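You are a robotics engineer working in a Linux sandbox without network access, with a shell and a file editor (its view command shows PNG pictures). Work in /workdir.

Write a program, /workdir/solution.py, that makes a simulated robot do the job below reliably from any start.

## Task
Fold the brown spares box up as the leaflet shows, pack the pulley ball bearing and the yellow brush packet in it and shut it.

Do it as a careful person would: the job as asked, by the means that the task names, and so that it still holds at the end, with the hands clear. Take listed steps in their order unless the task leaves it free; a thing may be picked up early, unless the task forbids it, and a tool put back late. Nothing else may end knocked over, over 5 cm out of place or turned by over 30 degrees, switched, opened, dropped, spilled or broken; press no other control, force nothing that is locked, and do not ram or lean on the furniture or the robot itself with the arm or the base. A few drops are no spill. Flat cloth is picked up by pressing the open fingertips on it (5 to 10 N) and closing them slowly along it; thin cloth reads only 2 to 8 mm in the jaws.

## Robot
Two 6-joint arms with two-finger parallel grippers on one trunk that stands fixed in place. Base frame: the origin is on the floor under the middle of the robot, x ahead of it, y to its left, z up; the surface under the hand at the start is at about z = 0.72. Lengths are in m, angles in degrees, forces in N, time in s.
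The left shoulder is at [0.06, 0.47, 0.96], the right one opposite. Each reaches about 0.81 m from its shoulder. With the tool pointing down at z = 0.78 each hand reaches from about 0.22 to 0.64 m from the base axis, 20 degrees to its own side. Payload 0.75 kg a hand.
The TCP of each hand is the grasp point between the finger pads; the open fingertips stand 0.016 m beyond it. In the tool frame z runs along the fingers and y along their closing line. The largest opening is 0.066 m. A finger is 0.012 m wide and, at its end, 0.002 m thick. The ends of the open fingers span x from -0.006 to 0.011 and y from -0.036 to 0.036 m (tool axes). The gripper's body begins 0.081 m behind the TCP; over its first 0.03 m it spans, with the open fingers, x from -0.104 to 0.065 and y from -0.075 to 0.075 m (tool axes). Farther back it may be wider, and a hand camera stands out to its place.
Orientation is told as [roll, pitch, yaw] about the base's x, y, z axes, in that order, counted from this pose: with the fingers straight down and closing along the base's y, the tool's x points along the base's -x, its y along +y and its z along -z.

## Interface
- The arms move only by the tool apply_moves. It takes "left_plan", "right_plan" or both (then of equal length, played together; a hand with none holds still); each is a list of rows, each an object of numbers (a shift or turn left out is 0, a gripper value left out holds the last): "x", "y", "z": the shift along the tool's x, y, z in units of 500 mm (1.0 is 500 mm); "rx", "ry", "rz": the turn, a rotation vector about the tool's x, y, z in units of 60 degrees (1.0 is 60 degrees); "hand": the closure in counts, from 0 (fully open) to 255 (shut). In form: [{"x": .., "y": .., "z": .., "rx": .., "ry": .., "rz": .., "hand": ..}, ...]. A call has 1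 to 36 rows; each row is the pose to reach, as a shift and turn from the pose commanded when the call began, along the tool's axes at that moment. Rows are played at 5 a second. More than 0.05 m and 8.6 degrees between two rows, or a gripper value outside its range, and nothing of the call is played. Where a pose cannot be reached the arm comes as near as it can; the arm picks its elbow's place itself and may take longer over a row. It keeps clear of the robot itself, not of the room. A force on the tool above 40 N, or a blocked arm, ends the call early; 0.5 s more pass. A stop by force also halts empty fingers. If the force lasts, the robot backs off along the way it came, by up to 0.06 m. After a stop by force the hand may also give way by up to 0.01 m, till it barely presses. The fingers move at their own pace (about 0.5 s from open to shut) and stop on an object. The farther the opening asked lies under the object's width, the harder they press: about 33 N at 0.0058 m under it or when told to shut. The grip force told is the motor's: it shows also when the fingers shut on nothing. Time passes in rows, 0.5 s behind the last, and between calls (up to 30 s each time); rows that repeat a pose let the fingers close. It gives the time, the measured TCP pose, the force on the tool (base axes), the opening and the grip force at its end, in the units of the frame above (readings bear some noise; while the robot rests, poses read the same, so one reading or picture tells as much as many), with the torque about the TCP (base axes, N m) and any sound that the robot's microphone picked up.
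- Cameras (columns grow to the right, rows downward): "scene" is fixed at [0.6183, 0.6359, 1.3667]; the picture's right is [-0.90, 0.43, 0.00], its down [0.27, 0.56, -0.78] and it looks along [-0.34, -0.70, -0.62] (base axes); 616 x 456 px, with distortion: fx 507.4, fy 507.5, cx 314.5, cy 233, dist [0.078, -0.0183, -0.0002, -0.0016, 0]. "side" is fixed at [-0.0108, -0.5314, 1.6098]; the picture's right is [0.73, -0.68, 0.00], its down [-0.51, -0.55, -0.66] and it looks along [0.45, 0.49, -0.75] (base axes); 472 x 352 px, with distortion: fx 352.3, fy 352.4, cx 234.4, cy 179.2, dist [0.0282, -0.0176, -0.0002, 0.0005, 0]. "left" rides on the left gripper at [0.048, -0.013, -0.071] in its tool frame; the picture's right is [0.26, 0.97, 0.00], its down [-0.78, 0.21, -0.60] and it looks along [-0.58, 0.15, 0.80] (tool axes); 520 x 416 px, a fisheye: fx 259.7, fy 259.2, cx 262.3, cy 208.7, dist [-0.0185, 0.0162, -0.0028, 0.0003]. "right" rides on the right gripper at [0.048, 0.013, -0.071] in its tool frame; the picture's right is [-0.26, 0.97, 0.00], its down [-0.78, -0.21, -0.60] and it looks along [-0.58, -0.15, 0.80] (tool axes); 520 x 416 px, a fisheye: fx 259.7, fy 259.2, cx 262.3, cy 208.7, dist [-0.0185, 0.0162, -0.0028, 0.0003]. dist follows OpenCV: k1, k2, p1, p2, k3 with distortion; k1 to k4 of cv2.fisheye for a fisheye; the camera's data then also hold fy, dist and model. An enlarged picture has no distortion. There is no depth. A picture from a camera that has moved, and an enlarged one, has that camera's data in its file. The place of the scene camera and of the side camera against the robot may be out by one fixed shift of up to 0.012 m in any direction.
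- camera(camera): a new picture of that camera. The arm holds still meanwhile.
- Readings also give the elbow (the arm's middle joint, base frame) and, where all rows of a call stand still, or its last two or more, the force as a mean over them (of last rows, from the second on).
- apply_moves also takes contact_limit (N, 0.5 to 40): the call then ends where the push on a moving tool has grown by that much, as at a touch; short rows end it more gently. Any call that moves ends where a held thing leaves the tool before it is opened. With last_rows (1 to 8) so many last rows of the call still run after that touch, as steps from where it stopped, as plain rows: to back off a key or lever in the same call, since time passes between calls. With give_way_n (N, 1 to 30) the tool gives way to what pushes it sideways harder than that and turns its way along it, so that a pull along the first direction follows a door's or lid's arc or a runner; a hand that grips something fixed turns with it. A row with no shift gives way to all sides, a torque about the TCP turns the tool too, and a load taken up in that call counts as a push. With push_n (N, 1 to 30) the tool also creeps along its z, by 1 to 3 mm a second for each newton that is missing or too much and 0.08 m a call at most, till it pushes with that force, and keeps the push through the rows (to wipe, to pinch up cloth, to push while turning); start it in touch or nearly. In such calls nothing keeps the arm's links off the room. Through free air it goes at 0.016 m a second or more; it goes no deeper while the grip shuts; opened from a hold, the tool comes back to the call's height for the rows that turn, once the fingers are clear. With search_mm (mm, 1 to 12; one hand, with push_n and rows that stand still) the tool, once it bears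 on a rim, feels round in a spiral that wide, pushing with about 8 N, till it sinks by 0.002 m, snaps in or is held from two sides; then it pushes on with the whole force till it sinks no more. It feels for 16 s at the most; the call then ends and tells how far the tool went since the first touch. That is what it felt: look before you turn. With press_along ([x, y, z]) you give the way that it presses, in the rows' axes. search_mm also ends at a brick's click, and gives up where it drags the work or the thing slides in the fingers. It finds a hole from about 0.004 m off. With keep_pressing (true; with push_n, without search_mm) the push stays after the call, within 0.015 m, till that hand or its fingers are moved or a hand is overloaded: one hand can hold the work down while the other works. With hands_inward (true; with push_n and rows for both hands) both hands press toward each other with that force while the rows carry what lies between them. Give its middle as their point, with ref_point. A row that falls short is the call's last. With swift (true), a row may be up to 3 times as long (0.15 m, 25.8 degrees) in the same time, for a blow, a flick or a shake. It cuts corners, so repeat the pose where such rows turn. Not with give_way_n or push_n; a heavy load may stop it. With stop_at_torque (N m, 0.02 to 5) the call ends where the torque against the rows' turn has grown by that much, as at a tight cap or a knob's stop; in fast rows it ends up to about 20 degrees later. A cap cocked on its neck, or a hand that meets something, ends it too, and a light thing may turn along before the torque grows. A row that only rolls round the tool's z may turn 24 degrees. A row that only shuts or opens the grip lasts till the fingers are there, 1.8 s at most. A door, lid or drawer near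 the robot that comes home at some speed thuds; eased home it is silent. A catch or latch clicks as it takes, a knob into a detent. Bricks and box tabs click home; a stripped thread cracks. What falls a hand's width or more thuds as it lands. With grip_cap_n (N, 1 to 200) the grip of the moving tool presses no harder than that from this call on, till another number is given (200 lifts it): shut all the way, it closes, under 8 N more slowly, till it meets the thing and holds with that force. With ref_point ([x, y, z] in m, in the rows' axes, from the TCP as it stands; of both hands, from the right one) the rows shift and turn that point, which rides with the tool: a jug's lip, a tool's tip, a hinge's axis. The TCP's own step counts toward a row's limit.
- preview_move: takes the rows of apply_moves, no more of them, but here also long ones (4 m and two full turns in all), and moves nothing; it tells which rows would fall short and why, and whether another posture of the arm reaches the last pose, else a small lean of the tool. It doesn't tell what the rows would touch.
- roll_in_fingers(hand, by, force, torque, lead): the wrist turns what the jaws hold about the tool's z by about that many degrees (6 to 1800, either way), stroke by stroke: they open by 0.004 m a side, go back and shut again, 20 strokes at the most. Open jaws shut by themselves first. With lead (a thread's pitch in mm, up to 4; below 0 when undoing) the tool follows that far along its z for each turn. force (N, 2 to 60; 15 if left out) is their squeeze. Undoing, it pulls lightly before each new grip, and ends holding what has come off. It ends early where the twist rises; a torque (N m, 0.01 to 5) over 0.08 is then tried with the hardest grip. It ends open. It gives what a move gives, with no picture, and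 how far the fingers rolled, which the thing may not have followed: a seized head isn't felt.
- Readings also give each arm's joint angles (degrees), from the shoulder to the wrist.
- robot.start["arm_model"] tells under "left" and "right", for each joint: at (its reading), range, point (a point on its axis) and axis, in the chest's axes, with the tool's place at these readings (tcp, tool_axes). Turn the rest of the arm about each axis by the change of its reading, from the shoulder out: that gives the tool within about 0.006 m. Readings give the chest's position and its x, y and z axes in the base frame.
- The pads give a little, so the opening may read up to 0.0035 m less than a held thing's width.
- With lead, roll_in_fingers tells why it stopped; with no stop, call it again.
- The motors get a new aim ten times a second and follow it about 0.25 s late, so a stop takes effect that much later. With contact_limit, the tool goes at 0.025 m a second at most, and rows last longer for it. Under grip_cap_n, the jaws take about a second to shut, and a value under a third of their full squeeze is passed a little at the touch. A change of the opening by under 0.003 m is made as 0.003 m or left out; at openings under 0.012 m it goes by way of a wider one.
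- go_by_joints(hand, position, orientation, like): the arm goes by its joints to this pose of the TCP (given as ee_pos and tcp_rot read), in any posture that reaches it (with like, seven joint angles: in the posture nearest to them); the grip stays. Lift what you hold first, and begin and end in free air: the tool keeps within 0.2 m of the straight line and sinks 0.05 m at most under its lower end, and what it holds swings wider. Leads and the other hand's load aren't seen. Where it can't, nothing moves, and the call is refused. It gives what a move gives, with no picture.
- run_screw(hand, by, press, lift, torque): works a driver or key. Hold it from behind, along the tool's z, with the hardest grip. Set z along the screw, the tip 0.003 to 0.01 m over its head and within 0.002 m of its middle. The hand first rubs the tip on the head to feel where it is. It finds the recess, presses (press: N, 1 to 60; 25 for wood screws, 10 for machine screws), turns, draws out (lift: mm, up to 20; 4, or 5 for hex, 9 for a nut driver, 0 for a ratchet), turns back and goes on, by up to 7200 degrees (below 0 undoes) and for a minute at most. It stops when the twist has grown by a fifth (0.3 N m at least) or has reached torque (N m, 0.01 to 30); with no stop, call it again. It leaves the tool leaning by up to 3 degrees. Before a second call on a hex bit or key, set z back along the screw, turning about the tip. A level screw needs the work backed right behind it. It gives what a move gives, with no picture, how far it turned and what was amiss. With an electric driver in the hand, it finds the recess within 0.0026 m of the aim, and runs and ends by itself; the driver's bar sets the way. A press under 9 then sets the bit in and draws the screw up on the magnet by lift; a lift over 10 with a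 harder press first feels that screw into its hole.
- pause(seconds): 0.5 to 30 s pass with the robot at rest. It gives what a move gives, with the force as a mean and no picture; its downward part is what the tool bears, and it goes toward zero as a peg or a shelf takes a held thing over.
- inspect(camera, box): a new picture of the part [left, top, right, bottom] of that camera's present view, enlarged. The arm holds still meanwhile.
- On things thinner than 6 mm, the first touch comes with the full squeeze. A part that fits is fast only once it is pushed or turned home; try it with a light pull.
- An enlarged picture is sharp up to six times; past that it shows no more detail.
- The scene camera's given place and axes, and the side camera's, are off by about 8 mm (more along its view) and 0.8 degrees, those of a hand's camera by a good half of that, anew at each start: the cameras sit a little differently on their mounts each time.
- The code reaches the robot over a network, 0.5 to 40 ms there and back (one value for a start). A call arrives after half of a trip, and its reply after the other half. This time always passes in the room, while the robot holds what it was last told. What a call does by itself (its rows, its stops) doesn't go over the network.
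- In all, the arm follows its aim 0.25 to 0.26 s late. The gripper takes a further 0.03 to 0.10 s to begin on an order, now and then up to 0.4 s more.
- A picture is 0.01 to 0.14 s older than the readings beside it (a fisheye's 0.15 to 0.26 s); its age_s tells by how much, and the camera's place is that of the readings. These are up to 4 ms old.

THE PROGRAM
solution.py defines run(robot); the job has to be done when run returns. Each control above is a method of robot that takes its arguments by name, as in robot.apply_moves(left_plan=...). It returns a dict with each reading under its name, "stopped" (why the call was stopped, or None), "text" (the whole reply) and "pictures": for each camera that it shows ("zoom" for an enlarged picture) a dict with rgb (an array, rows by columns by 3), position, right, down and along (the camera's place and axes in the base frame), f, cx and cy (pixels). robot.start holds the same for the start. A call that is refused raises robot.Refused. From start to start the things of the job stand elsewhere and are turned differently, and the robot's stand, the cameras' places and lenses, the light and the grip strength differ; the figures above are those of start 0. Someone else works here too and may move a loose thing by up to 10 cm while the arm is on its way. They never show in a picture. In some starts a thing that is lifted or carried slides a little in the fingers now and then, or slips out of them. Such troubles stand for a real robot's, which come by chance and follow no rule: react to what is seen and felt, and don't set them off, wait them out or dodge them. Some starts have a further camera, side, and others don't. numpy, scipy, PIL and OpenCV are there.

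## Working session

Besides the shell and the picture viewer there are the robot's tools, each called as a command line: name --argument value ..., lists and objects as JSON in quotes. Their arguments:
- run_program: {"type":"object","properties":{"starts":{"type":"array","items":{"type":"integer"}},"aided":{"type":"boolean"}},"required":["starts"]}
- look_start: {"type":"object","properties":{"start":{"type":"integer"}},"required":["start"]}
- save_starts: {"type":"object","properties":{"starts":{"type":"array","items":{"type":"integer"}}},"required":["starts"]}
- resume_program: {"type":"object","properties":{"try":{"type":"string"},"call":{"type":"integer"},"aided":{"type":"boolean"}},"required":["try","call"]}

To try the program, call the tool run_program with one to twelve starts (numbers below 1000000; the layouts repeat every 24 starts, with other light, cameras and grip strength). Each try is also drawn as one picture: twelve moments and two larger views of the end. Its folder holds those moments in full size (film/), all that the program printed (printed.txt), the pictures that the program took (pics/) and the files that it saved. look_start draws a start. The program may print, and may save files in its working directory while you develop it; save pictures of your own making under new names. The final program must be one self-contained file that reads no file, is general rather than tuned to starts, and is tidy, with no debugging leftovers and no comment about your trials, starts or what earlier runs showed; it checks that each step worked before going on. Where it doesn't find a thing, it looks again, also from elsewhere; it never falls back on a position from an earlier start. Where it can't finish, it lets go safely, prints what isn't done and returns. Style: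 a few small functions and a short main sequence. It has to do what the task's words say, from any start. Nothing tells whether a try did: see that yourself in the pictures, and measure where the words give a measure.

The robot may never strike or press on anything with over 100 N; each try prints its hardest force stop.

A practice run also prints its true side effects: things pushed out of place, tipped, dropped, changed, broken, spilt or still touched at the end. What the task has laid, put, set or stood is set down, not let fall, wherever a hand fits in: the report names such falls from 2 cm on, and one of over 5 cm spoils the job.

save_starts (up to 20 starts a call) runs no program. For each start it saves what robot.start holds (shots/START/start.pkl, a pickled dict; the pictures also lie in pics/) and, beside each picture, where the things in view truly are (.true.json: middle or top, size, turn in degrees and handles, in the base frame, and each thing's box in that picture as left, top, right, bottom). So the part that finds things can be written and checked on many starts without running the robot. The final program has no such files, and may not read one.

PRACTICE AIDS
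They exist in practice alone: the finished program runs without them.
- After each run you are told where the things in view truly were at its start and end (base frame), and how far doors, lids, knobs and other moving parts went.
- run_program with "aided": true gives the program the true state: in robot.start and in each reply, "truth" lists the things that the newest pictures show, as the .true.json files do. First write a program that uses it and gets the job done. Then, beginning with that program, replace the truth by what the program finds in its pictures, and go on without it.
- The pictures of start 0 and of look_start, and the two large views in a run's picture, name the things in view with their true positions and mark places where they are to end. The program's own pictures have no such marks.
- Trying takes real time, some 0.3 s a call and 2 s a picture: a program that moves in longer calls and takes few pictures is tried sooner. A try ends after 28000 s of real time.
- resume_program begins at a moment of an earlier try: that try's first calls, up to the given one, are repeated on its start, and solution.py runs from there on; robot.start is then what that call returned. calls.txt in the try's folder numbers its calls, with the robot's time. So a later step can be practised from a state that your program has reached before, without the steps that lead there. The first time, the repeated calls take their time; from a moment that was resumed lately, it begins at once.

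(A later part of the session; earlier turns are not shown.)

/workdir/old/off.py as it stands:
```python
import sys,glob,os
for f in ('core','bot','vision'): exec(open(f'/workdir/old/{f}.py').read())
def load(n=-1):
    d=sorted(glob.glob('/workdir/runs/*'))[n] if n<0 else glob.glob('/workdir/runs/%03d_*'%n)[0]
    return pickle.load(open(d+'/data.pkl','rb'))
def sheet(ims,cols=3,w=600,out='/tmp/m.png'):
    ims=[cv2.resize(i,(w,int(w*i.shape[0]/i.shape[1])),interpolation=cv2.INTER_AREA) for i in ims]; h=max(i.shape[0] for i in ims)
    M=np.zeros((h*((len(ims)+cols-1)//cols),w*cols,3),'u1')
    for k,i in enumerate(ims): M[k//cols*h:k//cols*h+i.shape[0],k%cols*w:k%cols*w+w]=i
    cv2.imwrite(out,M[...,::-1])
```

```bash
cd /workdir; cat src/a_geom.py src/b_arm.py
```

```text
"""Fold the spares box as the leaflet shows, pack the bearing and the packet, shut the lid.

Lengths are in mm, angles in degrees, forces in N; poses are 4x4 matrices.
The box frame has its origin on the table under the middle of the floor panel,
x towards the lid and y to the left.
"""
import re

import cv2
import numpy as np
from scipy.ndimage import gaussian_filter1d, maximum_filter1d
from scipy.optimize import least_squares
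from scipy.spatial.transform import Rotation

X, Y, Z = np.eye(3)
DOWN = np.diag([-1.0, 1.0, -1.0])
TABLE = 720.0


class Trouble(Exception):
    """A step did not go as planned."""


# ---------------------------------------------------------------- geometry

def unit(v):
    return np.asarray(v, float) / np.linalg.norm(v)


def rot(axis, angle=1.0):
    return cv2.Rodrigues(np.asarray(axis, float) * np.radians(angle))[0]


def rotvec(R):
    return np.degrees(Rotation.from_matrix(R).as_rotvec())


def pose(position=(0, 0, 0), R=np.eye(3)):
    T = np.eye(4)
    T[:3, :3], T[:3, 3] = R, position
    return T


def inv(T):
    return pose(-T[:3, :3].T @ T[:3, 3], T[:3, :3].T)


def apply(T, points):
    return np.asarray(points, float) @ T[:3, :3].T + T[:3, 3]


def about(point, axis, angle):
    R = rot(axis, angle)
    return pose(point - R @ point, R)


def nudged(T, d):
    """T shifted by d[:3] and turned about its own origin by the rotation vector d[3:]."""
    return pose(T[:3, 3] + d[:3], rot(d[3:]) @ T[:3, :3])


def gap(A, B):
    """The nudge that takes A to B."""
    return np.r_[B[:3, 3] - A[:3, 3], rotvec(B[:3, :3] @ A[:3, :3].T)]


def between(A, B, count):
    return [nudged(A, gap(A, B) * share) for share in np.linspace(0, 1, count)]


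def up(T, height):
    return nudged(T, np.r_[0, 0, height, 0, 0, 0])


def heading(T):
    return np.degrees(np.arctan2(T[1, 0], T[0, 0]))


def on_table(x, y, heading):
    return pose([x, y, TABLE], rot(Z, heading))


def from_axes(position_m, axes):
    U, _, V = np.linalg.svd(np.array(axes).T)
    return pose(1000 * np.array(position_m), U @ V)


def leaning(towards, tilt, spin=0):
    """Tool orientation with the hand leaning by tilt towards a heading.

    With spin 0 or 180 the jaws close along that heading, with 90 or -90 across it."""
    return rot(Z, towards) @ rot(Y, tilt) @ rot(Z, spin - 90) @ DOWN


def arc(radius, angle):
    return radius * np.cos(np.radians(angle)), radius * np.sin(np.radians(angle))


# ---------------------------------------------------------------- arms

JOINTS = [0, 1, 3, 4, 5, 6]                           # the third reading is a dummy
STIFFNESS = np.array([45, 265, 227, 50, 90, 10.0])    # N m / rad
FRICTION = np.array([0.15, 0.82, 0.44, 0.15, 0.22, 0.18])  # lag of a moving joint, degrees
SAG = np.array([0, 2.3, 1.85, 0, 0, 0]) / 1000        # degrees per mm of lever to the wrist
SINK = np.array([0, 0.55, 0.05, 0, 0, 0])             # how far the joints sink after a stop
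WIDE = 66.0
FINGERTIP = np.array([2.0, 0, 16])
HAND_CORNERS = np.array([(x, y, z) for xs, ys, zs in (((-22, 22), (-75, 75), (-111, -81)),
                                                      ((-122, 65), (-25, 25), (-150, -90)))
                         for x in xs for y in ys for z in zs])
PLATFORM = 190, 835                                   # front and top of the robot's own deck
NO_FORCE = np.zeros(3)
PARK = np.array([25, -5, 110, 0, 75, 0.0])


class Arm:
    """One arm: its kinematics, its calibration and what it was last told."""

    def __init__(self, start, name):
        model = start["arm_model"][name]
        chest = from_axes(start["chest position"], start["chest axes"])
        self.name, self.side = name, 1 if name == "left" else -1
        self.zero = np.array(model["at"])[JOINTS]
        self.limits = np.array(model["range"])[JOINTS].T
        self.points = apply(chest, 1000 * np.array(model["point"])[JOINTS])
        self.axes = [chest[:3, :3] @ unit(model["axis"][j]) for j in JOINTS]
        self.tool = chest @ from_axes(model["tcp"], model["tool_axes"])
        self.offset = np.zeros(6)      # true joint angles less their readings
        self.mount = np.eye(4)         # true camera pose in the frame of the reported one
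        self.unsure = True             # of the pose that the motors hold
        self.read(start)
        self.camera = inv(self.reported) @ camera_pose(start["pictures"][name])
        self.reset(self.reported)

    def chain(self, q):
        """Tool pose, and point and axis of each joint, at the angles q."""
        T, points, axes = np.eye(4), [], []
        for point, axis, turn in zip(self.points, self.axes, q - self.zero):
            points.append(apply(T, point))
            axes.append(T[:3, :3] @ axis)
            T = T @ about(point, axis, turn)
        return T @ self.tool, np.array(points), np.array(axes)

    def forward(self, q):
        return self.chain(np.asarray(q, float))[0]

    def solve(self, T, q):
        """Joint angles for the pose T, found from the guess q, and the miss in mm."""
        weight = np.array([1, 1, 1, 3.5, 3.5, 3.5])
        for _ in range(50):
            F, points, axes = self.chain(q)
            miss = gap(F, T) * weight
            if np.linalg.norm(miss) < 0.02:
                break
            J = np.c_[np.radians(np.cross(axes, F[:3, 3] - points)), axes] * weight
            step = np.linalg.solve(J @ J.T + 0.003 * np.eye(6), J @ miss)
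            q = np.clip(q + step * min(1, 20 / np.abs(step).max()), *self.limits)
        return q, np.linalg.norm(miss)

    def posture(self, T):
        """The least twisted joint angles that reach T, or None."""
        found = [self.solve(T, np.array([50.0, 35, 85, roll, pitch, spin]))
                 for roll, pitch in ((0, 45), (80, 45), (-80, 45), (0, -45)) for spin in (-90, 90)]
        found = [q for q, miss in found if miss < 0.5]
        return min(found, key=lambda q: 1.3 * abs(q[3]) + 0.3 * abs(q[5]) + 60 * (q[4] < 0), default=None)

    def ease(self, poses):
        """The least margin, in about degrees, that the arm keeps on its way through the poses."""
        q, margins = self.posture(poses[0]), []
        for T in poses if q is not None else ():
            q, miss = self.solve(T, q)
            x, _, z = apply(T, HAND_CORNERS).T
            deck = np.maximum(x - PLATFORM[0], z - PLATFORM[1]).min()
            margins += [*(q - self.limits[0]), *(self.limits[1] - q), abs(q[4]) - 10, (q[2] - 40) / 2,
                        deck / 2, 50 - 50 * miss]
        return min(margins, default=-999)

    def read(self, reply):
        R = Rotation.from_euler("xyz", reply[self.name + "_tcp_rot"], degrees=True).as_matrix()
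        self.reported = pose(1000 * np.array(reply[self.name + "_ee_pos"]), R @ DOWN)
        self.angles = np.array(reply[self.name + "_joint angles"])[JOINTS]
        self.opening = 1000 * reply[self.name + "_opening"]

    @property
    def pose(self):
        """Where the tool truly is."""
        return self.forward(self.angles + self.offset)

    def reset(self, sent):
        """Start planning afresh from the readings; sent is the pose that the motors hold."""
        self.sent, self.goal_q, self.goal = sent, self.angles + self.offset, self.pose
        self.drift, self.force, self.jaws = np.zeros(6), NO_FORCE, self.opening

    def command(self, q, force):
        """The pose to send so that the soft joints come to q while the fingertips exert force."""
        self.drift = np.clip(self.drift + (q - self.goal_q) / 0.12, -1, 1)
        self.goal_q, self.force = q, force
        self.goal, points, axes = self.chain(q)
        torque = np.cross(axes, apply(self.goal, FINGERTIP) - points) @ force / 1000
        sag = SAG * (np.cross(axes, points[4] - points) @ -Z)
        give = np.degrees(torque / STIFFNESS) + FRICTION * self.drift - sag
        return self.forward(q - self.offset + give)

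    def line(self, targets, force=NO_FORCE, step=20, turn=6, least=1):
        """Commands for straight moves through the targets, with the force ramped over the first."""
        commands = []
        for target in np.reshape(targets, (-1, 4, 4)):
            begin, force_before = self.goal, self.force
            d = gap(begin, target)
            n = int(max(least, np.ceil(np.linalg.norm(d[:3]) / step), np.ceil(np.linalg.norm(d[3:]) / turn)))
            for share in np.arange(1, n + 1) / n:
                q, miss = self.solve(nudged(begin, d * share), self.goal_q)
                if miss > 4:
                    raise Trouble(f"the {self.name} arm cannot reach {target[:3, 3].round()}")
                commands.append(self.command(q, force_before + (force - force_before) * share))
        return commands

    def swing(self, q):
        """Commands for a move through free air, straight in the joints."""
        if q is None:
            raise Trouble(f"the {self.name} arm cannot reach its place")
        begin, share = self.goal_q, np.linspace(0, 1, 9)
        path = [self.forward(begin + (q - begin) * s) for s in share]
        steps = np.array([gap(a, b) for a, b in zip(path, path[1:])]).reshape(-1, 2, 3)
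        n = int(1 + max(8 * (np.linalg.norm(steps, axis=2) / [30, 6.5]).max(), np.abs(q - begin).max() / 10))
        return [self.command(begin + (q - begin) * (i + 1) / n, NO_FORCE) for i in range(n)]


def short_steps(begin, poses):
    """The poses, with more put in between wherever one row could not make the step."""
    rows = []
    for a, b in zip([begin, *poses], poses):
        d = gap(a, b)
        rows += between(a, b, 2 + int(max(np.linalg.norm(d[:3]) / 45, np.linalg.norm(d[3:]) / 8.3)))[1:]
    return rows


class Hands:
    """The two arms and the calls that move them."""

    def __init__(self, robot):
        self.robot, self.clicks = robot, 0
        self.left, self.right = self.arms = Arm(robot.start, "left"), Arm(robot.start, "right")

    def other(self, arm):
        return self.left if arm is self.right else self.right

    def wait(self, seconds):
        if seconds:
            self.take(self.robot.pause(seconds=seconds))

    def take(self, reply):
        self.clicks += (reply.get("heard") or "").count("click")
        for arm in self.arms:
            arm.read(reply)
        return reply

    def jump(self, arm, q):
        """Go to the joint angles q with the robot's own planner; this also fixes the commanded pose."""
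        T = arm.forward(q - arm.offset)
        rpy = Rotation.from_matrix(T[:3, :3] @ DOWN).as_euler("xyz", degrees=True)
        self.take(self.robot.go_by_joints(hand=arm.name, position=(T[:3, 3] / 1000).tolist(),
                                          orientation=rpy.tolist(), like=np.insert(q, 2, 0).tolist()))
        arm.reset(T)
        arm.unsure = False

    def play(self, commands, **options):
        """Play lists of commanded poses, given per arm, together."""
        while any(commands.values()):
            commands = {arm: short_steps(arm.sent, poses or [arm.sent]) for arm, poses in commands.items()}
            count, plans = min(36, max(map(len, commands.values()))), {}
            for arm, poses in commands.items():
                poses += poses[-1:] * (count - len(poses))
                steps = [gap(np.eye(4), inv(arm.sent) @ T) / [500, 500, 500, 60, 60, 60] for T in poses[:count]]
                closure = float(np.clip(255 * (1 - arm.jaws / WIDE), 0, 255))
                plans[arm.name + "_plan"] = [dict(zip(("x", "y", "z", "rx", "ry", "rz"), s.tolist()), hand=closure)
                                             for s in steps]
                arm.sent = poses[count - 1]
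            stopped = self.take(self.robot.apply_moves(**plans, **options))["stopped"]
            if stopped:
                count = int(re.search(r"row (\d+)|$", stopped)[1] or count) - 1
                for arm in self.arms:
                    commands.setdefault(arm, [arm.sent] * (count + 1))
                    arm.sent, arm.unsure = arm.forward(arm.angles - SINK), True
                if "left the tool" not in stopped:      # card giving way between the jaws is no trouble
                    for arm in self.arms:
                        arm.reset(arm.sent)
                    raise Trouble(stopped)
            commands = {arm: poses[count:] for arm, poses in commands.items()}

    def move(self, arm, targets, force=NO_FORCE, **pace):
        return self.play({arm: arm.line(targets, np.asarray(force, float), **pace)})

    def grip(self, arm, opening, cap=200):
        arm.jaws = opening
        self.play({arm: [arm.sent] * 4}, grip_cap_n=cap)
        return arm.opening

    def picture(self, arm):
        """A picture from the hand's camera and the true pose of that camera."""
        self.wait(0.5)
        picture = self.robot.camera(camera=arm.name)["pictures"][arm.name]
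        q = arm.solve(camera_pose(picture) @ inv(arm.camera), arm.angles)[0]
        return dict(picture, q=q, pose=arm.forward(q + arm.offset) @ arm.camera @ arm.mount)


def fingertip_at(point, R, finger=0, opening=0):
    """Tool pose that puts a fingertip at point; finger is +1 or -1 for one jaw, 0 for the middle."""
    return pose(point - R @ (FINGERTIP + finger * opening / 2 * Y), R)
```

```bash
cd /workdir; cat src/c_vision.py src/d_skills.py
```

```text
# ---------------------------------------------------------------- the blank

HALF = 1.5   # half the card's thickness, and the height of the creases


def panel_table():
    """name: (parent, a point on the crease, crease axis, convex outline when flat)."""
    def across(u0, v0, u1, v1):
        return [(u0, v0), (u0, -v0), (u1, -v1), (u1, v1)]

    panels = {
        "floor": (None, (0, 0), X, across(-61.5, 81.5, 61.5, 81.5)),
        "front": ("floor", (-61.5, 0), Y, across(-100.6, 82.9, -61.5, 82.9)),
        "rim": ("front", (-100.6, 0), Y, across(-107.4, 79, -100.6, 79)),
        "inner": ("rim", (-107.4, 0), Y, across(-144, 75.8, -107.4, 78.6)),
        "back": ("floor", (61.5, 0), -Y, across(61.5, 81.5, 100.6, 81.5)),
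        "lid": ("back", (100.6, 0), -Y, across(100.6, 78.2, 213.5, 78.2)),
        "flap": ("lid", (213.5, 0), -Y, across(213.5, 72.7, 244.5, 60.8))}
    for s, side in ((1, "left "), (-1, "right ")):
        for name, parent, (u, v), axis, outline in (
                ("side", "floor", (0, 81.5), s * X, [(-58.5, 120.6), (-58.5, 81.5), (58.5, 81.5), (58.5, 120.6)]),
                ("front ear", side + "side", (-58.2, 0), Y,
                 [(-108.2, 108.4), (-108.2, 84.8), (-58.2, 84.8), (-58.2, 118.7), (-88.1, 118.7)]),
                ("back ear", side + "side", (58.2, 0), -Y,
                 [(58.2, 119), (58.2, 85.3), (104.2, 85.3), (104.2, 109), (84.3, 119)]),
                ("wing", "lid", (0, 77), s * X, [(106.6, 77), (207, 77), (194.9, 108.6), (140.8, 108.6),
                                                 (128.7, 102.3), (118.7, 95.7), (111.8, 89.4), (107.8, 83.5)]),
                ("tab", "inner", (0, 0), Y, [(-146.8, 60.3), (-146.8, 29.5), (-144, 27.5), (-144, 62.1)])):
            panels[side + name] = (parent, (u, s * v), axis, [(a, s * b) for a, b in outline[::s]])
    return panels


PANELS = panel_table()


def panel_frames(angles):
    """Pose of every panel in the box frame, for crease angles given by name."""
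    frames = {None: np.eye(4)}
    for name, (parent, point, axis, _) in PANELS.items():
        angle = angles.get(name, 0)
        frames[name] = frames[parent] @ about(np.array([*point, HALF]), axis, angle) if angle else frames[parent]
    return np.array([frames[name] for name in PANELS])


def outlines():
    """Points along the outlines (panel, place, direction, outward normal) and each panel's half planes."""
    samples, planes = [], []
    for index, (_, _, _, outline) in enumerate(PANELS.values()):
        corners = np.array(outline)
        edges = np.roll(corners, -1, 0) - corners
        lengths = np.linalg.norm(edges, axis=1)
        along = edges / lengths[:, None]
        outward = np.c_[along[:, 1], -along[:, 0]]
        planes.append((outward, (outward * corners).sum(1)))
        for corner, edge, count, a, o in zip(corners, edges, (lengths / 5).astype(int), along, outward):
            samples += [[index, *(corner + edge * (k + 0.5) / count), HALF, *a, 0, *o, 0] for k in range(count)]
    samples = np.array(samples)
    return samples[:, 0].astype(int), samples[:, 1:4], samples[:, 4:7], samples[:, 7:], planes


OWNER, SPOTS, ALONG, OUTWARD, PLANES = outlines()


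def placed(frames, points):
    return np.einsum("nij,nj->ni", frames[:, :3, :3], points) + frames[:, :3, 3]


def first_hit(frames, eye, points, grow=0.0):
    """The share of the way from eye to each point at which the ray first meets card (inf if never)."""
    share = np.full(len(points), np.inf)
    for frame, (normals, limits) in zip(frames, PLANES):
        local = inv(frame)
        origin = apply(local, eye)
        rays = apply(local, points) - origin
        t = (HALF + np.sign(origin[2] - HALF) * HALF - origin[2]) / (rays[:, 2] + 1e-9)
        inside = ((origin[:2] + t[:, None] * rays[:, :2]) @ normals.T <= limits + grow).all(1)
        share = np.where(inside & (t > 0), np.minimum(share, t), share)
    return share


# ---------------------------------------------------------------- pictures

def camera_pose(picture):
    return from_axes(picture["position"], [picture["right"], picture["down"], picture["along"]])


def project(picture, camera, points):
    """Pixels of points in a hand camera's fisheye picture."""
    p = apply(inv(camera), points)
    radius = np.hypot(p[..., 0], p[..., 1]) + 1e-9
    theta = np.arctan2(radius, p[..., 2])
    scale = theta * np.polyval([*picture["dist"][::-1], 1], theta ** 2) / radius
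    return p[..., :2] * scale[..., None] * [picture["f"], picture["fy"]] + [picture["cx"], picture["cy"]]


def sample(image, pixels):
    return cv2.remap(image, pixels[..., 0].astype("f4"), pixels[..., 1].astype("f4"), cv2.INTER_LINEAR)


def cardness(rgb):
    """An image that is bright on card and about zero on the blue table, lit or shaded."""
    red, blue = rgb[..., 0].astype("f4"), rgb[..., 2].astype("f4")
    table = (blue > 1.15 * red) & (blue > 50)
    return red - (np.median(red[table] / blue[table]) if table.sum() > 200 else 0.7) * blue


def find_edges(picture, camera, angles, reach):
    """Match outline points to edges in the picture: their panels, places, pixel normals and pixels."""
    all_frames = panel_frames(angles)
    frames, eye, spots = all_frames[OWNER], camera[:3, 3], SPOTS.copy()
    view = eye - placed(frames, spots)
    distance = np.linalg.norm(view, axis=1)
    facing = (view * frames[:, :3, 2]).sum(1) / distance
    spots[:, 2] += np.sign(facing) * HALF
    points = placed(frames, spots)
    pixels = project(picture, camera, points)
    tangent = project(picture, camera, placed(frames, spots + 0.1 * ALONG)) - pixels
    normal = np.c_[-tangent[:, 1], tangent[:, 0]] / np.linalg.norm(tangent, axis=1)[:, None]
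    per_mm = ((project(picture, camera, placed(frames, spots + OUTWARD)) - pixels) * normal).sum(1)
    normal *= np.sign(per_mm)[:, None]
    ok = (np.abs(facing) > 0.15) & (pixels > 6).all(1) & (pixels < np.array(picture["rgb"].shape[1::-1]) - 6).all(1)
    ok &= first_hit(all_frames, eye, points, 1) > 1 - 4 / distance
    for px in (1.5, 5):
        beyond = spots + OUTWARD * np.minimum(px / (np.abs(per_mm) + 1e-6), 15)[:, None]
        ok &= np.isinf(first_hit(all_frames, eye, placed(frames, beyond)))
    owner, spots, pixels, normal = OWNER[ok], spots[ok], pixels[ok], normal[ok]
    if not ok.any():
        return owner, spots, normal, pixels
    s = np.arange(-reach - 8, reach + 8.1, 0.5)
    lines = pixels[:, None] + normal[:, None] * s[:, None]
    if "card" not in picture:
        picture["card"] = cardness(picture["rgb"])
    card, rgb = sample(picture["card"], lines), sample(picture["rgb"].astype("f4"), lines)
    slope = -gaussian_filter1d(card, 1.6, axis=1, order=1)
    blue = (rgb[..., 2] > 1.08 * rgb[..., 0]) & (rgb[..., 2] > 35)
    inside, outside = np.roll(card, 5, 1), np.roll(card, -5, 1)
    good = (inside > 20) & (outside < 0.4 * inside) & np.roll(maximum_filter1d(blue, 9, axis=1), -9, 1)
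    good &= (np.abs(s) <= reach) & (slope == maximum_filter1d(slope, 3, axis=1)) & (slope > 0.05 * inside)
    score = np.where(good, slope / np.maximum(inside, 20) / (1 + np.abs(s) / reach), 0)
    rows, best = np.arange(len(score)), np.clip(score.argmax(1), 1, len(s) - 2)
    a, b, c = (slope[rows, best + k] for k in (-1, 0, 1))
    shift = s[best] + 0.25 * (a - c) / np.minimum(a - 2 * b + c, -1e-6)
    ok = score[rows, best] > 0
    return owner[ok], spots[ok], normal[ok], (pixels + normal * shift[:, None])[ok]


def fit(picture, box, angles, loose={}, box_doubt=(3, 2), camera_doubt=(0.6, 0.2), reaches=(12, 7, 4)):
    """Fit the box's place, the camera's pose and the loose creases (name: doubt) to a picture."""
    doubt = np.r_[np.repeat(box_doubt, (2, 1)), np.repeat(camera_doubt, 3), list(loose.values())]

    def state(x):
        d = x * doubt
        moved = nudged(box, np.r_[d[:2], 0, 0, 0, d[2]])
        changed = {name: angles.get(name, 0) + turn for name, turn in zip(loose, d[9:])}
        return moved, inv(moved) @ nudged(picture["pose"], d[3:9]), {**angles, **changed}

    def misses(x):
        _, camera, now = state(x)
        return ((project(picture, camera, placed(panel_frames(now)[owner], spots)) - pixels) * normal).sum(1)

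    x = np.zeros(len(doubt))
    for reach in reaches:
        owner, spots, normal, pixels = find_edges(picture, *state(x)[1:], reach)
        for scale in reach / np.array([3, 4.5, 6, 7.5]):
            miss = misses(x)
            J = np.array([(misses(x + 1e-3 * e) - miss) / 1e-3 for e in np.eye(len(x))])
            weight = 1 / (1 + (miss / scale) ** 2) ** 2 / (4 * scale ** 2 + 1)
            knowledge = (J * weight) @ J.T + np.eye(len(x))
            x = x - np.linalg.solve(knowledge, J @ (weight * miss) + x)
    good = np.abs(misses(x)) < 1
    moved, camera, now = state(x)
    left = np.sqrt(np.diag(np.linalg.inv(knowledge))) * doubt
    return dict(box=moved, camera=camera, angles=now, doubt=dict(zip(loose, left[9:])), box_doubt=left[:3],
                points=placed(panel_frames(now)[owner], spots)[good], owner=owner[good], normal=normal[good],
                pixels=pixels[good])


def calibrate(arms, shots, box):
    """Find joint offsets, camera mounts and the box's place from (arm, picture, fit) of the flat blank."""
    doubt = np.r_[np.tile([1, 1, 1, 2.5, 2.5, 2.5, 4, 4, 4, 0.6, 0.6, 0.6], 2), 30, 30, 10]

    def install(x):
        d = x * doubt
        for arm, part in zip(arms, (d[:12], d[12:24])):
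            arm.offset, arm.mount = part[:6], nudged(np.eye(4), part[6:])
        return nudged(box, np.r_[d[24:26], 0, 0, 0, d[26]])

    def misses(x):
        into_box = inv(install(x))
        for arm, picture, found in shots:
            camera = into_box @ arm.forward(picture["q"] + arm.offset) @ arm.camera @ arm.mount
            yield ((project(picture, camera, found["points"]) - found["pixels"]) * found["normal"]).sum(1)

    x = least_squares(lambda x: np.concatenate([m * 4 / np.sqrt(len(m)) for m in misses(x)] + [x]),
                      np.zeros(len(doubt)), method="lm", xtol=1e-3, ftol=1e-3).x
    spread = [np.sqrt(np.mean(m ** 2)) for m in misses(x)]
    return install(x), spread


# ---------------------------------------------------------------- handling the card

LEAN = 40       # of a hand that works under a panel or keeps out of the other's way
SPREAD = 50     # opening of the working hand; its upper finger stays clear of the panel
FRICTION_ON_TABLE = 0.65


def arrive(hands, goals, jaws):
    """Swing the hands to poses in free air; a hand with no goal goes to its resting place."""
    for arm in hands.arms:
        if arm.unsure:
            hands.jump(arm, arm.goal_q)
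        arm.jaws = jaws.get(arm, arm.jaws)
    hands.play({arm: arm.swing(arm.posture(goals[arm]) if arm in goals else PARK) for arm in hands.arms})


def pressing_pose(point, towards, tilt=LEAN):
    """Shut fingertips on flat card at a point, the hand leaning towards a heading."""
    R = leaning(towards, tilt, 90)
    return fingertip_at(np.r_[point[:2], TABLE + 2.5 + 7 * np.sin(np.radians(tilt))], R)


def press(hands, poses, force=15):
    hands.play({arm: arm.line(up(T, 8)) + arm.line(T, step=3) + arm.line(T, -force * Z, least=3)
                for arm, T in poses.items()})


def let_go(hands, arms, height=60):
    hands.play({arm: arm.line([T := arm.goal], least=2) + arm.line(up(T, 6), step=3) + arm.line(up(T, height))
                for arm in arms})


class Stroke:
    """One fingertip moving in the upright plane across a crease: x outwards from the crease, z up."""

    def __init__(self, hands, arm, frame, spin, tilt=LEAN, opening=SPREAD, outer=True):
        self.hands, self.arm, self.frame, self.tilt, self.opening = hands, arm, frame, tilt, opening
        self.R, self.finger = leaning(0, tilt, spin), 1 if (spin == 0) == outer else -1

    def at(self, x, z):
        return self.frame @ fingertip_at(np.array([x, 0, z]), self.R, self.finger, self.opening)

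    def go(self, *steps, **pace):
        """Each step is (x, z) or (x, z, force along x, force along z); a pressing other hand braces against it."""
        holder = self.hands.other(self.arm)
        commands = {self.arm: [], holder: []}
        for x, z, *force in steps:
            fx, fz = force or (0, 0)
            rows = self.arm.line(self.at(x, z), self.frame[:3, :3] @ [fx, 0, fz], **pace)
            brace = holder.force[2] * Z - fx / 2 * self.frame[:3, 0] * (holder.force[2] < 0)
            commands[self.arm] += rows
            commands[holder] += holder.line(holder.goal, brace, least=len(rows))
        self.hands.play(commands)

    def tip(self):
        return apply(inv(self.frame) @ self.arm.pose, FINGERTIP + self.finger * self.opening / 2 * Y)

    def rub_up(self, width, pivot, end, push, lift):
        """Press on the cut edge of card that lies flat and take it along, till its crease keeps a bend."""
        radius = width - pivot
        for _ in range(5):
            self.go((width + 6, 12))
            self.go((width + 5, 0), (width + 5, 0, 0, -4), step=3, least=2)
            foot = np.array([pivot, min(self.tip()[2], 2)])
            self.go((width + 5, foot[1] + 0.3), (width, foot[1] + 0.3, -8, 0), least=4)
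            steps = [(*(foot + arc(radius, a)), *np.add(arc(-min(push, 8 + a), a), arc(lift * min(1, a / 12), a + 90)))
                     for a in np.degrees(np.r_[1:12:1.5, 13:np.radians(end) * radius:2.5] / radius)]
            self.go(*steps)
            miss = np.linalg.norm(self.tip() - [steps[-1][0], 0, steps[-1][1]])
            print('   rubbed', foot.round(1), self.tip().round(1), np.round(steps[-1], 1), self.hands.robot.angles())
            self.go(foot + arc(radius + 12, end), least=3)
            self.go((width + 14, radius))
            if miss < 14:
                return

    def push_over(self, width, end, dwell):
        """From behind a panel's raised edge, bend it to the angle end and keep it there while the crease sets."""
        def behind(angle):
            x, z = np.subtract(arc(width, angle), arc(9, max(90 - self.tilt, angle))) + arc(HALF, angle - 90)
            return x, max(z + HALF, 6 if angle < 90 else 0)

        angles = np.linspace(800 / width, end, int(end * width / 250))
        self.arm.jaws = self.opening
        self.go((width + 10, 20), least=3)
        self.go((width + 3, 6), step=5)
        self.go(*[(*behind(a), *np.add(arc(min(4, 150 / width), a + 90), arc(-3 * (a < 55), a))) for a in angles])
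        self.hands.wait(dwell)
        self.go(*[behind(a) for a in angles[::-2] if a > 45], (width + 10, 25), (width + 20, 70))


def fold_panel(job, name, worker, crease, width, hold, end, spin, dwell=8, pivot=0):
    """Fold a panel that lies on the table; crease is (u, v, outward heading) in the box frame."""
    hands, holder = job.hands, job.hands.other(worker)
    frame = job.box @ pose([*crease[:2], 0], rot(Z, crease[2]))
    steep, stroke = Stroke(hands, worker, frame, spin, 15, 30), Stroke(hands, worker, frame, spin, 25)
    held = pressing_pose(apply(job.box, [*hold[:2], 0]), heading(frame) + 180, hold[2])
    arrive(hands, {holder: up(held, 60), worker: steep.at(width + 20, 70)}, {holder: 0, worker: steep.opening})
    press(hands, {holder: held}, 20)
    steep.rub_up(width, pivot, *((85, 8, 3) if pivot else (58, 13, 5.5) if name == 'flap' else (58, 11, 4)))
    job.note("rubbed", worker)
    stroke.push_over(width, end, dwell)
    let_go(hands, [holder])


def on_panel(job, name, angles):
    return job.box @ panel_frames(angles)[list(PANELS).index(name)]


def easiest(options):
    """Of options (arm, poses, ...), the one that its arm runs through with most to spare."""
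    margins = [arm.ease(poses) for arm, poses, *_ in options]
    if max(margins) < 0:
        raise Trouble("no hand can get there")
    return options[int(np.argmax(margins))]


def fold_ear(job, worker, ear, end, dwell=10):
    """Pinch an ear of a raised side and turn it about its crease."""
    hands, holder, side = job.hands, job.hands.other(worker), PANELS[ear][0]
    (u, _), (_, v) = PANELS[ear][1], PANELS[side][1]
    turns = np.linspace(job.angles.get(ear, 0), end, 26)
    options = []
    for spin in (0, 180):
        upright = job.box @ fingertip_at(np.array([u + 34 * np.sign(u), v, 26]), leaning(90, 0, spin))
        grasp = inv(on_panel(job, side, {side: 90})) @ upright
        options.append((worker, [on_panel(job, ear, {side: 86, ear: a}) @ grasp for a in turns]))
    path = easiest(options)[1]
    held = pressing_pose(apply(job.box, [-85 * np.sign(u), 0, 0]), 90 * holder.side)
    arrive(hands, {holder: up(held, 60), worker: up(path[0], 45)}, {holder: 0, worker: 36})
    press(hands, {holder: held}, 12)
    hands.move(worker, path[0], step=10)
    job.note("pinch %.1f" % hands.grip(worker, 0), worker)
    hands.move(worker, path, turn=7.5)
    job.note("ear", worker)
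    hands.wait(dwell)
    hands.move(worker, [T for T, a in zip(path, turns) if a > 85][::-1], turn=7.5)
    hands.grip(worker, 24)
    hands.move(worker, up(worker.goal, 45), step=10)
    let_go(hands, [holder])


def shift_box(job, goal):
    """Slide the box to a goal by one of its raised sides."""
    hands, options = job.hands, []
    for side, v in (("left side", 82), ("right side", -82)):
        for tilt in (0, 18, -18) if job.angles.get(side, 0) > 70 else ():
            for spin in (90, -90):
                grasp = fingertip_at(np.array([tilt, v, 22]), leaning(0, tilt, spin))
                options += [(arm, [B @ grasp for B in between(job.box, goal, 5)]) for arm in hands.arms]
    arm, path = easiest(options)
    arrive(hands, {arm: up(path[0], 50)}, {arm: 36})
    hands.move(arm, path[0], step=10)
    job.note("pinch %.1f" % hands.grip(arm, 0), arm)
    hands.move(arm, path, step=10, turn=4)
    hands.grip(arm, 30)
    hands.move(arm, up(path[-1], 50), step=10)
    job.box = goal


def roll_wall(job, worker, spin):
    """Roll the inner wall over the ears and squeeze it home."""
    hands, holder = job.hands, job.hands.other(worker)
    stroke = Stroke(hands, worker, job.box @ pose([-61.5, 0, 0], rot(Z, 180)), spin, tilt=0, opening=50, outer=False)
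    held = pressing_pose(apply(job.box, [45, 0, 0]), heading(job.box))
    arrive(hands, {holder: up(held, 60), worker: stroke.at(75, 110)}, {holder: 0, worker: 50})
    press(hands, {holder: held})
    stroke.go((75, 50), step=10)
    job.note("behind", worker)
    for step in ((40, 58, -3, 0), (15, 64, -4, 0), (-5, 66, -5, 0), (-20, 62, -4, -2), (-33, 52, -3, -4), (-37, 42, -1, -5),
                 (-36, 32, 0, -5), (-32, 22, 0, -4)):
        stroke.go(step, step=5)
        job.note(str(step), worker)
    for opening, z in ((40, 18), (30, 15), (20, 14), (10, 14)):
        worker.jaws = stroke.opening = opening
        stroke.go((3 - opening if opening < 40 else -28, z), least=4)
        job.note("op %d" % opening, worker)
    hands.grip(worker, 0)
    job.note("squeezed", worker)
    hands.grip(worker, 30)
    hands.move(worker, up(worker.goal, 60), step=10)
    let_go(hands, [holder])
```

```bash
cd /workdir; cat dev/dbg.py dev/common.py dev/dry.py dev/scan.py dev/off.py
```

```text
import pickle, json, time, contextlib, traceback
np.set_printoptions(suppress=True,linewidth=200)
TRUTHNAME={'front':'front wall','rim':'wall top','inner':'inner wall','back':'back wall','lid':'lid','flap':'lid flap'}
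for w in('left ','right '): TRUTHNAME.update({w+'side':w+'side',w+'front ear':w+'front ear',w+'back ear':w+'back ear',w+'wing':w+'lid wing'})
def short(n): return ''.join(w[0] for w in n.split()).upper() if ' ' in n else n
def anyproject(p,T,P):
    if p.get('model')=='fisheye': return project(p,T,P)
    c=apply(inv(T),P); z=np.maximum(c[...,2],1); x,y=c[...,0]/z,c[...,1]/z
    if 'dist' in p:
        k1,k2,p1,p2,k3=p['dist']; r2=np.minimum(x*x+y*y,2); g=1+k1*r2+k2*r2**2+k3*r2**3
        x,y = x*g+2*p1*x*y+p2*(r2+2*x*x), y*g+p1*(r2+2*y*y)+2*p2*x*y
    return np.stack([p['f']*x+p['cx'], p.get('fy',p['f'])*y+p['cy']],-1)
def truth_box(tr):
    b=tr['brown spares box']; return on_table(b['centre'][0]*1000,b['centre'][1]*1000,b['yaw']+90),{n:tr[t]['now'] for n,t in TRUTHNAME.items() if t in tr}
def xyh(B): return np.r_[B[:2,3],rotvec(B[:3,:3])[2]].round(1)
class Spy:
    """wraps the robot: keeps truth, pictures and a call count"""
    def __init__(s,robot):
        s.r=robot; s.start=robot.start; s.Refused=robot.Refused; s.truth={}; s.pics=[]; s.n=0; s.log=[]; s.hands=None; s.note(robot.start,'start',{}); s.marks={}
    def note(s,r,name,kw):
        for t in r.get('truth',[]): s.truth[t['name'].replace('brown spares box ','')]=t
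        s.last=r if 'left_ee_pos' in r else s.last
        s.log.append(dict({k:v for k,v in r.items() if k not in('pictures','truth')},call=name,plan={a.name:(a.goal_q-a.offset,a.drift.copy(),0,np.array(a.force)) for a in s.hands.arms} if s.hands else None))
        for k in r:
            if 'sound' in k or 'short' in k or 'hear' in k or 'micro' in k or (k=='stopped' and r[k]): print('  * call',s.n,k,r[k])
        if name in('camera','inspect'):
            for c,p in r['pictures'].items():
                d=dict(p,cam=kw['camera'],n=s.n,truth=dict(s.truth),zoom=name=='inspect')
                if s.hands:
                    d['tool']={a.name:a.pose for a in s.hands.arms}; d['opening']={a.name:a.opening for a in s.hands.arms}
                    for a in s.hands.arms:
                        if a.name==kw['camera'] and name=='camera':
                            d['q']=a.solve(camera_pose(p)@inv(a.camera),a.angles)[0]; d['pose']=a.forward(d['q']+a.offset)@a.camera@a.mount
                s.pics.append(d)
    def __getattr__(s,name):
        def call(**kw):
            r=getattr(s.r,name)(**kw); s.n+=1; s.note(r,name,kw); return r
        return call
    def zoom(s,cam,P,size):
        p=s.start['pictures'].get(cam) or s.first['pictures'].get(cam)
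        if p is None: return
        T=camera_pose(p); c=anyproject(p,T,P); w=size*p['f']/np.linalg.norm(P-T[:3,3])/2; H,W=p['rgb'].shape[:2]; h=w*H/W
        c=np.clip(c,[w,h],[W-w,H-h]); s.inspect(camera=cam,box=[int(v) for v in(c[0]-w,c[1]-h,c[0]+w,c[1]+h)])
    def angles(s): return ' '.join('%s=%.0f'%(short(n),a) for n,a in truth_box(s.truth)[1].items() if abs(a)>=0.5) if s.truth else ''
    def state(s,arm,tag='',B=None):
        R=np.eye(3) if B is None else B[:3,:3]
        e=R.T@(apply(arm.pose,FINGERTIP)-apply(arm.goal,FINGERTIP)); t=s.truth.get('brown spares box')
        print('#%d'%s.n,tag,arm.name[0],'err',e.round(1),'F',(R.T@s.last[arm.name+'_force']).round(0),'op %.1f'%arm.opening,s.angles(),'box',(xyh(truth_box(s.truth)[0]),t['tilt']) if t else '')
    def mark(s,name,**extra):
        s.marks[name]=pickle.dumps(dict(arms=[a.__dict__ for a in s.hands.arms],truth=s.truth,n=s.n,**extra)); print('MARK',name,'call',s.n)
def resume(robot,run,name):
    """state of an earlier run at a mark; use with resume_program"""
    import glob
    d=pickle.load(open(glob.glob('/workdir/runs/%03d_*'%run)[0]+'/data.pkl','rb')); m=pickle.loads(d['marks'][name])
    h=Hands.__new__(Hands); h.robot=robot; h.arms=[]; h.clicks=0
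    for a in m['arms']:
        arm=Arm.__new__(Arm); arm.unsure=True; arm.__dict__.update(a); h.arms.append(arm)
    h.left,h.right=h.arms; robot.hands=h; robot.first=d['start']; robot.truth={**m['truth'],**robot.truth}; robot.n=m['n']
    return h,m
VIEWS=np.array([[47,23,111,59,20,-99],[58,57,45,-28,64,-103],[44,54,49,49,87,9],[40,20,106,22,76,30],[43,23,114,69,32,91],[62,55,45,-26,78,124],[67,31,97,-67,45,16]],float)
def setup(robot):
    h=robot.hands=Hands(robot)
    for a in h.arms: h.jump(a,PARK)
    box=truth_box(robot.truth)[0]; shots=[]
    for a in h.arms:
        for q in VIEWS:
            h.play({a:a.swing(q)}); p=h.picture(a)
            f=fit(p,box,{},box_doubt=(.1,.1),camera_doubt=(12,4),reaches=(30,20,12,7,4,2.5))
            if len(f['points'])>40: shots.append((a,p,f))
        h.play({a:a.swing(PARK)})
    box,spread=calibrate(h.arms,shots,truth_box(robot.truth)[0])
    print([len(f['points']) for _,_,f in shots],np.round(spread,1),xyh(box),xyh(truth_box(robot.truth)[0]))
    for a in h.arms:
        print(a.offset.round(2),gap(np.eye(4),a.mount).round(1)); a.goal_q=a.goal_q+a.offset; a.goal=a.forward(a.goal_q)
    robot.mark('cal',box=box)
    return h,box

class TrueJob:
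    def __init__(s,robot,run,mark):
        s.robot=robot; s.hands,m=resume(robot,run,mark); s.box=m['box']; s.fix=m.get('fix',s.box@inv(truth_box(m['truth'])[0])); s.look()
        for a in s.hands.arms: a.side=1 if a.name=='left' else -1
    def look(s): B,s.angles=truth_box(s.robot.truth); s.box=s.fix@B
    def note(s,tag,arm): s.robot.state(arm,tag,s.box)
    def mark(s,name): s.robot.mark(name,box=s.box,fix=s.fix)
    def zoom(s,size=330): s.robot.zoom('scene',apply(s.box,[30,0,20]),size); s.look(); print('zoom',s.robot.angles(),xyh(s.box))
exec(open('/workdir/dev/off.py').read()); exec(open('/workdir/dev/clear.py').read())
_cmd=Arm.command
def _c(self,q,force):
    T=_cmd(self,q,force); return (q.copy(),T)
Arm.command=_c
LEAF=[inv(on_table(*c)) for c in((435,-228,-73),(500,-220,-80),(550,-210,-93),(585,-50,-85),(590,-115,-94),(615,10,-90),(600,60,-46))]
def leaflet(P):
    out=[]
    for T in LEAF:
        p=apply(T,P); out.append(np.sqrt(np.maximum(-p[:,0],0)**2+np.maximum((0.36*p[:,2]-p[:,1])*.94,0)**2+np.maximum(p[:,2]-265,0)**2).min())
    return min(out)
class DryHands(Hands):
    def __init__(s,job):
        st=start(3); s.job=job; s.left,s.right=s.arms=Arm(st,'left'),Arm(st,'right'); s.clear(); s.every=3; s.where=0; s.clicks=0
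        for a in s.arms: a.angles=PARK.copy(); a.reset(None); a.sent=(PARK,None); a.unsure=False
    def clear(s): s.m=dict(hands=999,platform=999,leaflet=999,limit=999,q4=999,reach=0,table=999,card=999); s.rows=0
    def wait(s,t): s.rows+=5*t
    def picture(s,arm): pass
    def play(s,commands,**kw):
        if not any(commands.values()): return
        n=max(map(len,commands.values())); s.rows+=n+3; m=s.m
        for i in sorted(set(range(0,n,s.every))|{n-1}):
            for a,c in commands.items(): a.sent=c[min(i,len(c)-1)]; a.angles=a.sent[0]; a.opening=a.jaws
            C=[cloud(a,a.angles,a.jaws) for a in s.arms]; A=[np.vstack(c) for c in C]
            m['hands']=min(m['hands'],dist(A[0][::2],A[1][::2])); card=card_cloud(s.job.box,s.job.angles) if s.job.angles else []
            for a,P,c in zip(s.arms,A,C):
                if a not in commands: continue
                m['platform']=min(m['platform'],platform(P)); lf=leaflet(P); s.where=(a.name[0],round(s.rows/5),a.forward(a.angles)[:3,3].round().tolist()) if lf<m['leaflet'] else s.where; m['leaflet']=min(m['leaflet'],lf); m['limit']=min(m['limit'],margin(a,a.angles))
                m['table']=min(m['table'],c[1][:,2].min()-720); m['card']=min(m['card'],dist(card,c[1]))
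                p=a.chain(a.angles)[1]; m['reach']=max(m['reach'],np.linalg.norm(p[4]-p[1]))
                if a.goal[2,3]<760: m['q4']=min(m['q4'],abs(a.angles[4]))
class DryJob:
    def __init__(s,x,y,psi,angles={}): s.box=on_table(x,y,psi); s.angles=dict(angles); s.hands=DryHands(s)
    def note(s,*a): pass
    def look(s,*a,**k): pass
    def run(s,f,*a,tag='',**k):
        s.hands.clear()
        try: f(s,*a,**k); e=''
        except Trouble as t: e=str(t)
        print('%-14s'%(tag or f.__name__),' '.join('%s=%.0f'%kv for kv in s.hands.m.items()),'t=%.0f'%(s.hands.rows/5),s.hands.where if s.hands.m['leaflet']<30 else '',e)
Stroke.tip=lambda s: apply(inv(s.frame)@s.arm.goal,FINGERTIP+s.finger*s.opening/2*Y)
BOX={'left side':88,'right side':88,'left front ear':90,'right front ear':90,'left back ear':90,'right back ear':90,'front':90,'rim':80,'inner':100}
def J(c,A=BOX,**k):
    j=DryJob(*c,dict(A,**{a.replace('_',' '):b for a,b in k.items()})); return j,*j.hands.arms
exec(open('/workdir/dev/dry.py').read())
import itertools
st=start(3); L,R=Arm(st,'left'),Arm(st,'right')
def run_path(arm,poses,op):
    q=arm.posture(poses[0]); out=[]
    if q is None: return None
    for T,op in zip(poses,np.broadcast_to(op,len(poses))):
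        q,m=arm.solve(T,q)
        if m>1: return None
        p=arm.chain(q)[1]; c=cloud(arm,q,op); P=np.vstack(c)
        out.append((P,c[1],dict(leaf=leaflet(P[::2]),plat=platform(P),lim=2*margin(arm,q),q4=2*(abs(q[4])-8),reach=600-np.linalg.norm(p[4]-p[1]))))
    return out
def worst(out): return {k:min(o[2][k] for o in out) for k in out[0][2]}
def fold_options(B,ang,W,crease,w,holds,end=160,lean=25,op=50,steep=10,tilts=(25,32,40),heads=(-25,0,25)):
    H=L if W is R else R; frame=B@pose([*crease[:2],0],rot(Z,crease[2])); card=card_cloud(B,ang); res=[]; ws=[]
    for spin in(0,180):
        a,b=Stroke(None,W,frame,spin,steep),Stroke(None,W,frame,spin,lean,op)
        o=run_path(W,[a.at(w+20,70),a.at(w,0),a.at(*arc(w,60)),b.at(w+10,20),b.at(w-9,6),b.at(0,w-9),b.at(*arc(w-9,end)),b.at(w+20,70)],[50]*3+[op]*5)
        if o: ws.append((spin,o))
    if not ws: return []
    for hold,tilt,dh in itertools.product(holds,tilts,heads):
        tw=(heading(frame)+180+dh+180)%360-180; T=pressing_pose(apply(B,[*hold,0]),tw,tilt); h=run_path(H,[up(T,60),T],0)
        if not h: continue
        hm=worst(h); hm['card']=1.5*dist(card,h[1][1])
        for spin,o in ws:
            m={k:min(v,worst(o).get(k,999)) for k,v in hm.items()}; tree=cKDTree(h[1][0][::2]); m['hands']=min(tree.query(x[0][::3])[0].min() for x in o[1:-1])
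            res.append((min(m.values()),spin,hold,tilt,dh,{k:round(v) for k,v in m.items()}))
    return sorted(res,key=lambda r:-r[0])
import sys,glob,os,pickle,json,time
for f in sorted(glob.glob('/workdir/src/[a-y]*.py'))+['/workdir/dev/dbg.py']: exec(compile(open(f).read(),f,'exec'))
def rundir(n=-1): return sorted(glob.glob('/workdir/runs/*'))[n] if n<0 else glob.glob('/workdir/runs/%03d_*'%n)[0]
def load(n=-1): return pickle.load(open(rundir(n)+'/data.pkl','rb'))
def start(s): return pickle.load(open(f'/workdir/shots/{s}/start.pkl','rb'))
def sheet(ims,cols=3,w=600,out='/tmp/m.png'):
    ims=[cv2.resize(i,(w,int(w*i.shape[0]/i.shape[1])),interpolation=cv2.INTER_AREA if i.shape[1]>w else cv2.INTER_CUBIC) for i in ims]; h=max(i.shape[0] for i in ims)
    M=np.zeros((h*((len(ims)+cols-1)//cols),w*cols,3),'u1')
    for k,i in enumerate(ims): M[k//cols*h:k//cols*h+i.shape[0],k%cols*w:k%cols*w+w]=i
    cv2.imwrite(out,M[...,::-1])
def overlay(pic,C,ang,f=None,k=2):
    im=cv2.resize(pic['rgb'],None,fx=k,fy=k,interpolation=cv2.INTER_CUBIC); F=panel_frames(ang)
    for u in anyproject(pic,C,placed(F[OWNER],SPOTS)): cv2.circle(im,tuple(((u+.5)*k).astype(int).clip(-9999,9999).tolist()),1,(255,255,255),-1)
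    if f:
        for u in f['pixels']: cv2.circle(im,tuple(((u+.5)*k).astype(int).tolist()),2,(0,255,0),-1)
    return im
def trace(run,first,calls,name,frame,off=(0,0,0),cal=21):
    """tip positions (tool point off) in a frame for calls of a resumed run"""
    d=load(run); a=Arm.__new__(Arm); a.__dict__.update([x for x in pickle.loads(list(load(cal)['marks'].values())[-1])['arms'] if x['name']==name][0])
    for c in calls:
        l=d['log'][c-first]
        if name+'_opening' in l:
            a.read(l); G=a.forward(l['plan'][name][0]+a.offset); print(c,apply(inv(frame)@a.pose,FINGERTIP+off).round(1),apply(inv(frame)@G,FINGERTIP+off).round(1),(frame[:3,:3].T@l[name+'_force']).round(),a.angles.round())
```

```bash
cd /workdir; cat dev/e8.py dev/e12.py dev/e15.py dev/e16.py
```

```text
def park(job,arm,name,spot,yaw):
    h=job.hands; t=job.robot.truth[name]; p=apply(job.fix,np.array(t['centre'])*1000)
    if yaw is None: yaw=(t['yaw']+90)%180-90
    at=lambda p,z: fingertip_at(np.array([p[0],p[1],TABLE+z]),leaning(yaw+90,0,0))
    arrive(h,{arm:at(p,60)},{arm:66}); h.move(arm,at(p,4),step=10); print('grip',h.grip(arm,0,cap=20))
    h.move(arm,[at(p,12),at(spot,12),at(spot,4)],step=15); job.note('parked',arm); h.grip(arm,66); h.move(arm,at(spot,60))
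def main(robot):
    job=TrueJob(robot,19,'parked'); h=job.hands; L,R=h.arms
    fold_panel(job,'left side',L,(0,81.5,90),39.1,(0,0),142,0); job.look(); job.note('left',L)
    fold_panel(job,'right side',R,(0,-81.5,-90),39.1,(0,0),142,180); job.look(); job.note('right',R)
    shift_box(job,L,on_table(370,0,0)); job.zoom()
    job.mark('sides')
    for a in(L,R):
        for f in(1,0): fold_ear(job,a,f,150); job.look(); job.note('done',a); h.picture(a)
    arrive(h,{},{}); job.zoom(); job.mark('ears')
def main(robot):
    job=TrueJob(robot,28,'front'); h=hands=job.hands; L,R=h.arms; worker=R; holder=L; spin=180
    stroke = Stroke(hands, worker, job.box @ pose([-61.5, 0, 0], rot(Z, 180)), spin, tilt=0, opening=50, outer=False)
    held = pressing_pose(holder, apply(job.box, [45, 0, 0]))
    arrive(hands, {holder: up(held, 60), worker: stroke.at(75, 110)}, {holder: 0, worker: 50})
    press(hands, {holder: held})
    def say(t):
        job.look(); print(t,stroke.tip().round(1),[job.angles[k] for k in('front','rim','inner','left front ear','left side')],np.round(robot.last['right_force']),R.opening,robot.last['right_gripper_force'],robot.truth['brown spares box']['tilt'])
    stroke.go((75, 50), step=10)
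    stroke.go((40, 58, -3, 0), (15, 64, -4, 0), (-5, 66, -4, 0), (-20, 62, -4, -2), (-33, 52, -3, -3), (-37, 42, -1, -4),step=6); say('over')
    for step in ((-37, 31, 0, -4), (-33, 21, 0, -3)):
        stroke.go(step, step=5); say(step)
    for opening, z in ((36, 19), (28, 13), (22, 10), (16, 8)):
        worker.jaws = stroke.opening = opening
        stroke.go((2 - opening, z), least=4); say(opening)
    stroke.opening=12; worker.jaws=0; stroke.go((-10,8),least=6); say('shut')
    job.zoom(200)
    P=apply(stroke.frame,[-4,0,8]); T=worker.goal
    for a in (8,0,-6,0):
        hands.move(worker,about(P,stroke.frame[:3,1],a)@T,turn=2); say('roll %d'%a)
    hands.grip(worker, 30); say('open')
    hands.move(worker, up(worker.goal, 60), step=10)
    let_go(hands, [holder]); h.picture(R); arrive(h,{},{}); job.zoom(250); job.mark('rolled')
def pack(job,arm,name,v,yaw):
    h=job.hands; t=job.robot.truth[name]; p=apply(job.fix,np.array(t['centre'])*1000)
    y0=0 if yaw is None else (t['yaw']+90)%180-90
    at=lambda p,z,y: fingertip_at(np.array([p[0],p[1],TABLE+z]),leaning(y+90,0,0))
    g=apply(job.box,[3,v,0]); y1=(heading(job.box)+(90 if yaw is None else 0)+90)%180-90
    if yaw is not None: y1=min((y1,y1-180,y1+180),key=lambda y:abs(y-y0))
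    arrive(h,{arm:at(p,60,y0)},{arm:66}); h.move(arm,at(p,4,y0),step=10); print('grip',h.grip(arm,0,cap=20),y0,y1)
    h.move(arm,[at(p,53,y0),at(g,53,y1)],step=20); h.move(arm,at(g,7,y1),step=6); job.note('packed',arm); h.grip(arm,min(66,arm.opening+14)); h.move(arm,at(g,70,y1))
def main(robot):
    job=TrueJob(robot,32,'s3'); h=hands=job.hands; L,R=h.arms
    shift_box(job,on_table(275,80,-12)); job.zoom()
    fold_panel(job,'right wing',R,(168,-77,-90),31.6,(160,40,30),160,0); job.look(); job.note('rw',R)
    fold_panel(job,'left wing',L,(168,77,90),31.6,(160,-20,32),160,0); job.look(); job.note('lw',L)
    shift_box(job,on_table(335,-25,85)); job.zoom()
    fold_panel(job,'flap',L,(213.5,20,0),31,(120,-28,28),168,0); job.look(); job.note('flap',L)
    job.mark('flap')
    pack(job,L,'pulley ball bearing',35,None); pack(job,R,'yellow brush packet',-35,0)
    arrive(h,{},{}); job.zoom(); job.mark('packed')
def main(robot):
    job=TrueJob(robot,33,'packed'); h=hands=job.hands; L,R=h.arms
    fold_panel(job,'flap',L,(213.5,5,0),31,(124,-25,28),168,0); job.look(); job.note('flap',L)
    shift_box(job,on_table(275,80,-12)); job.zoom()
    fold_panel(job,'left wing',L,(168,77,90),31.6,(160,-20,32),155,0); job.look(); job.note('lw',L)
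    shift_box(job,on_table(335,-25,85)); arrive(h,{},{}); job.zoom(); job.mark('packed')
```

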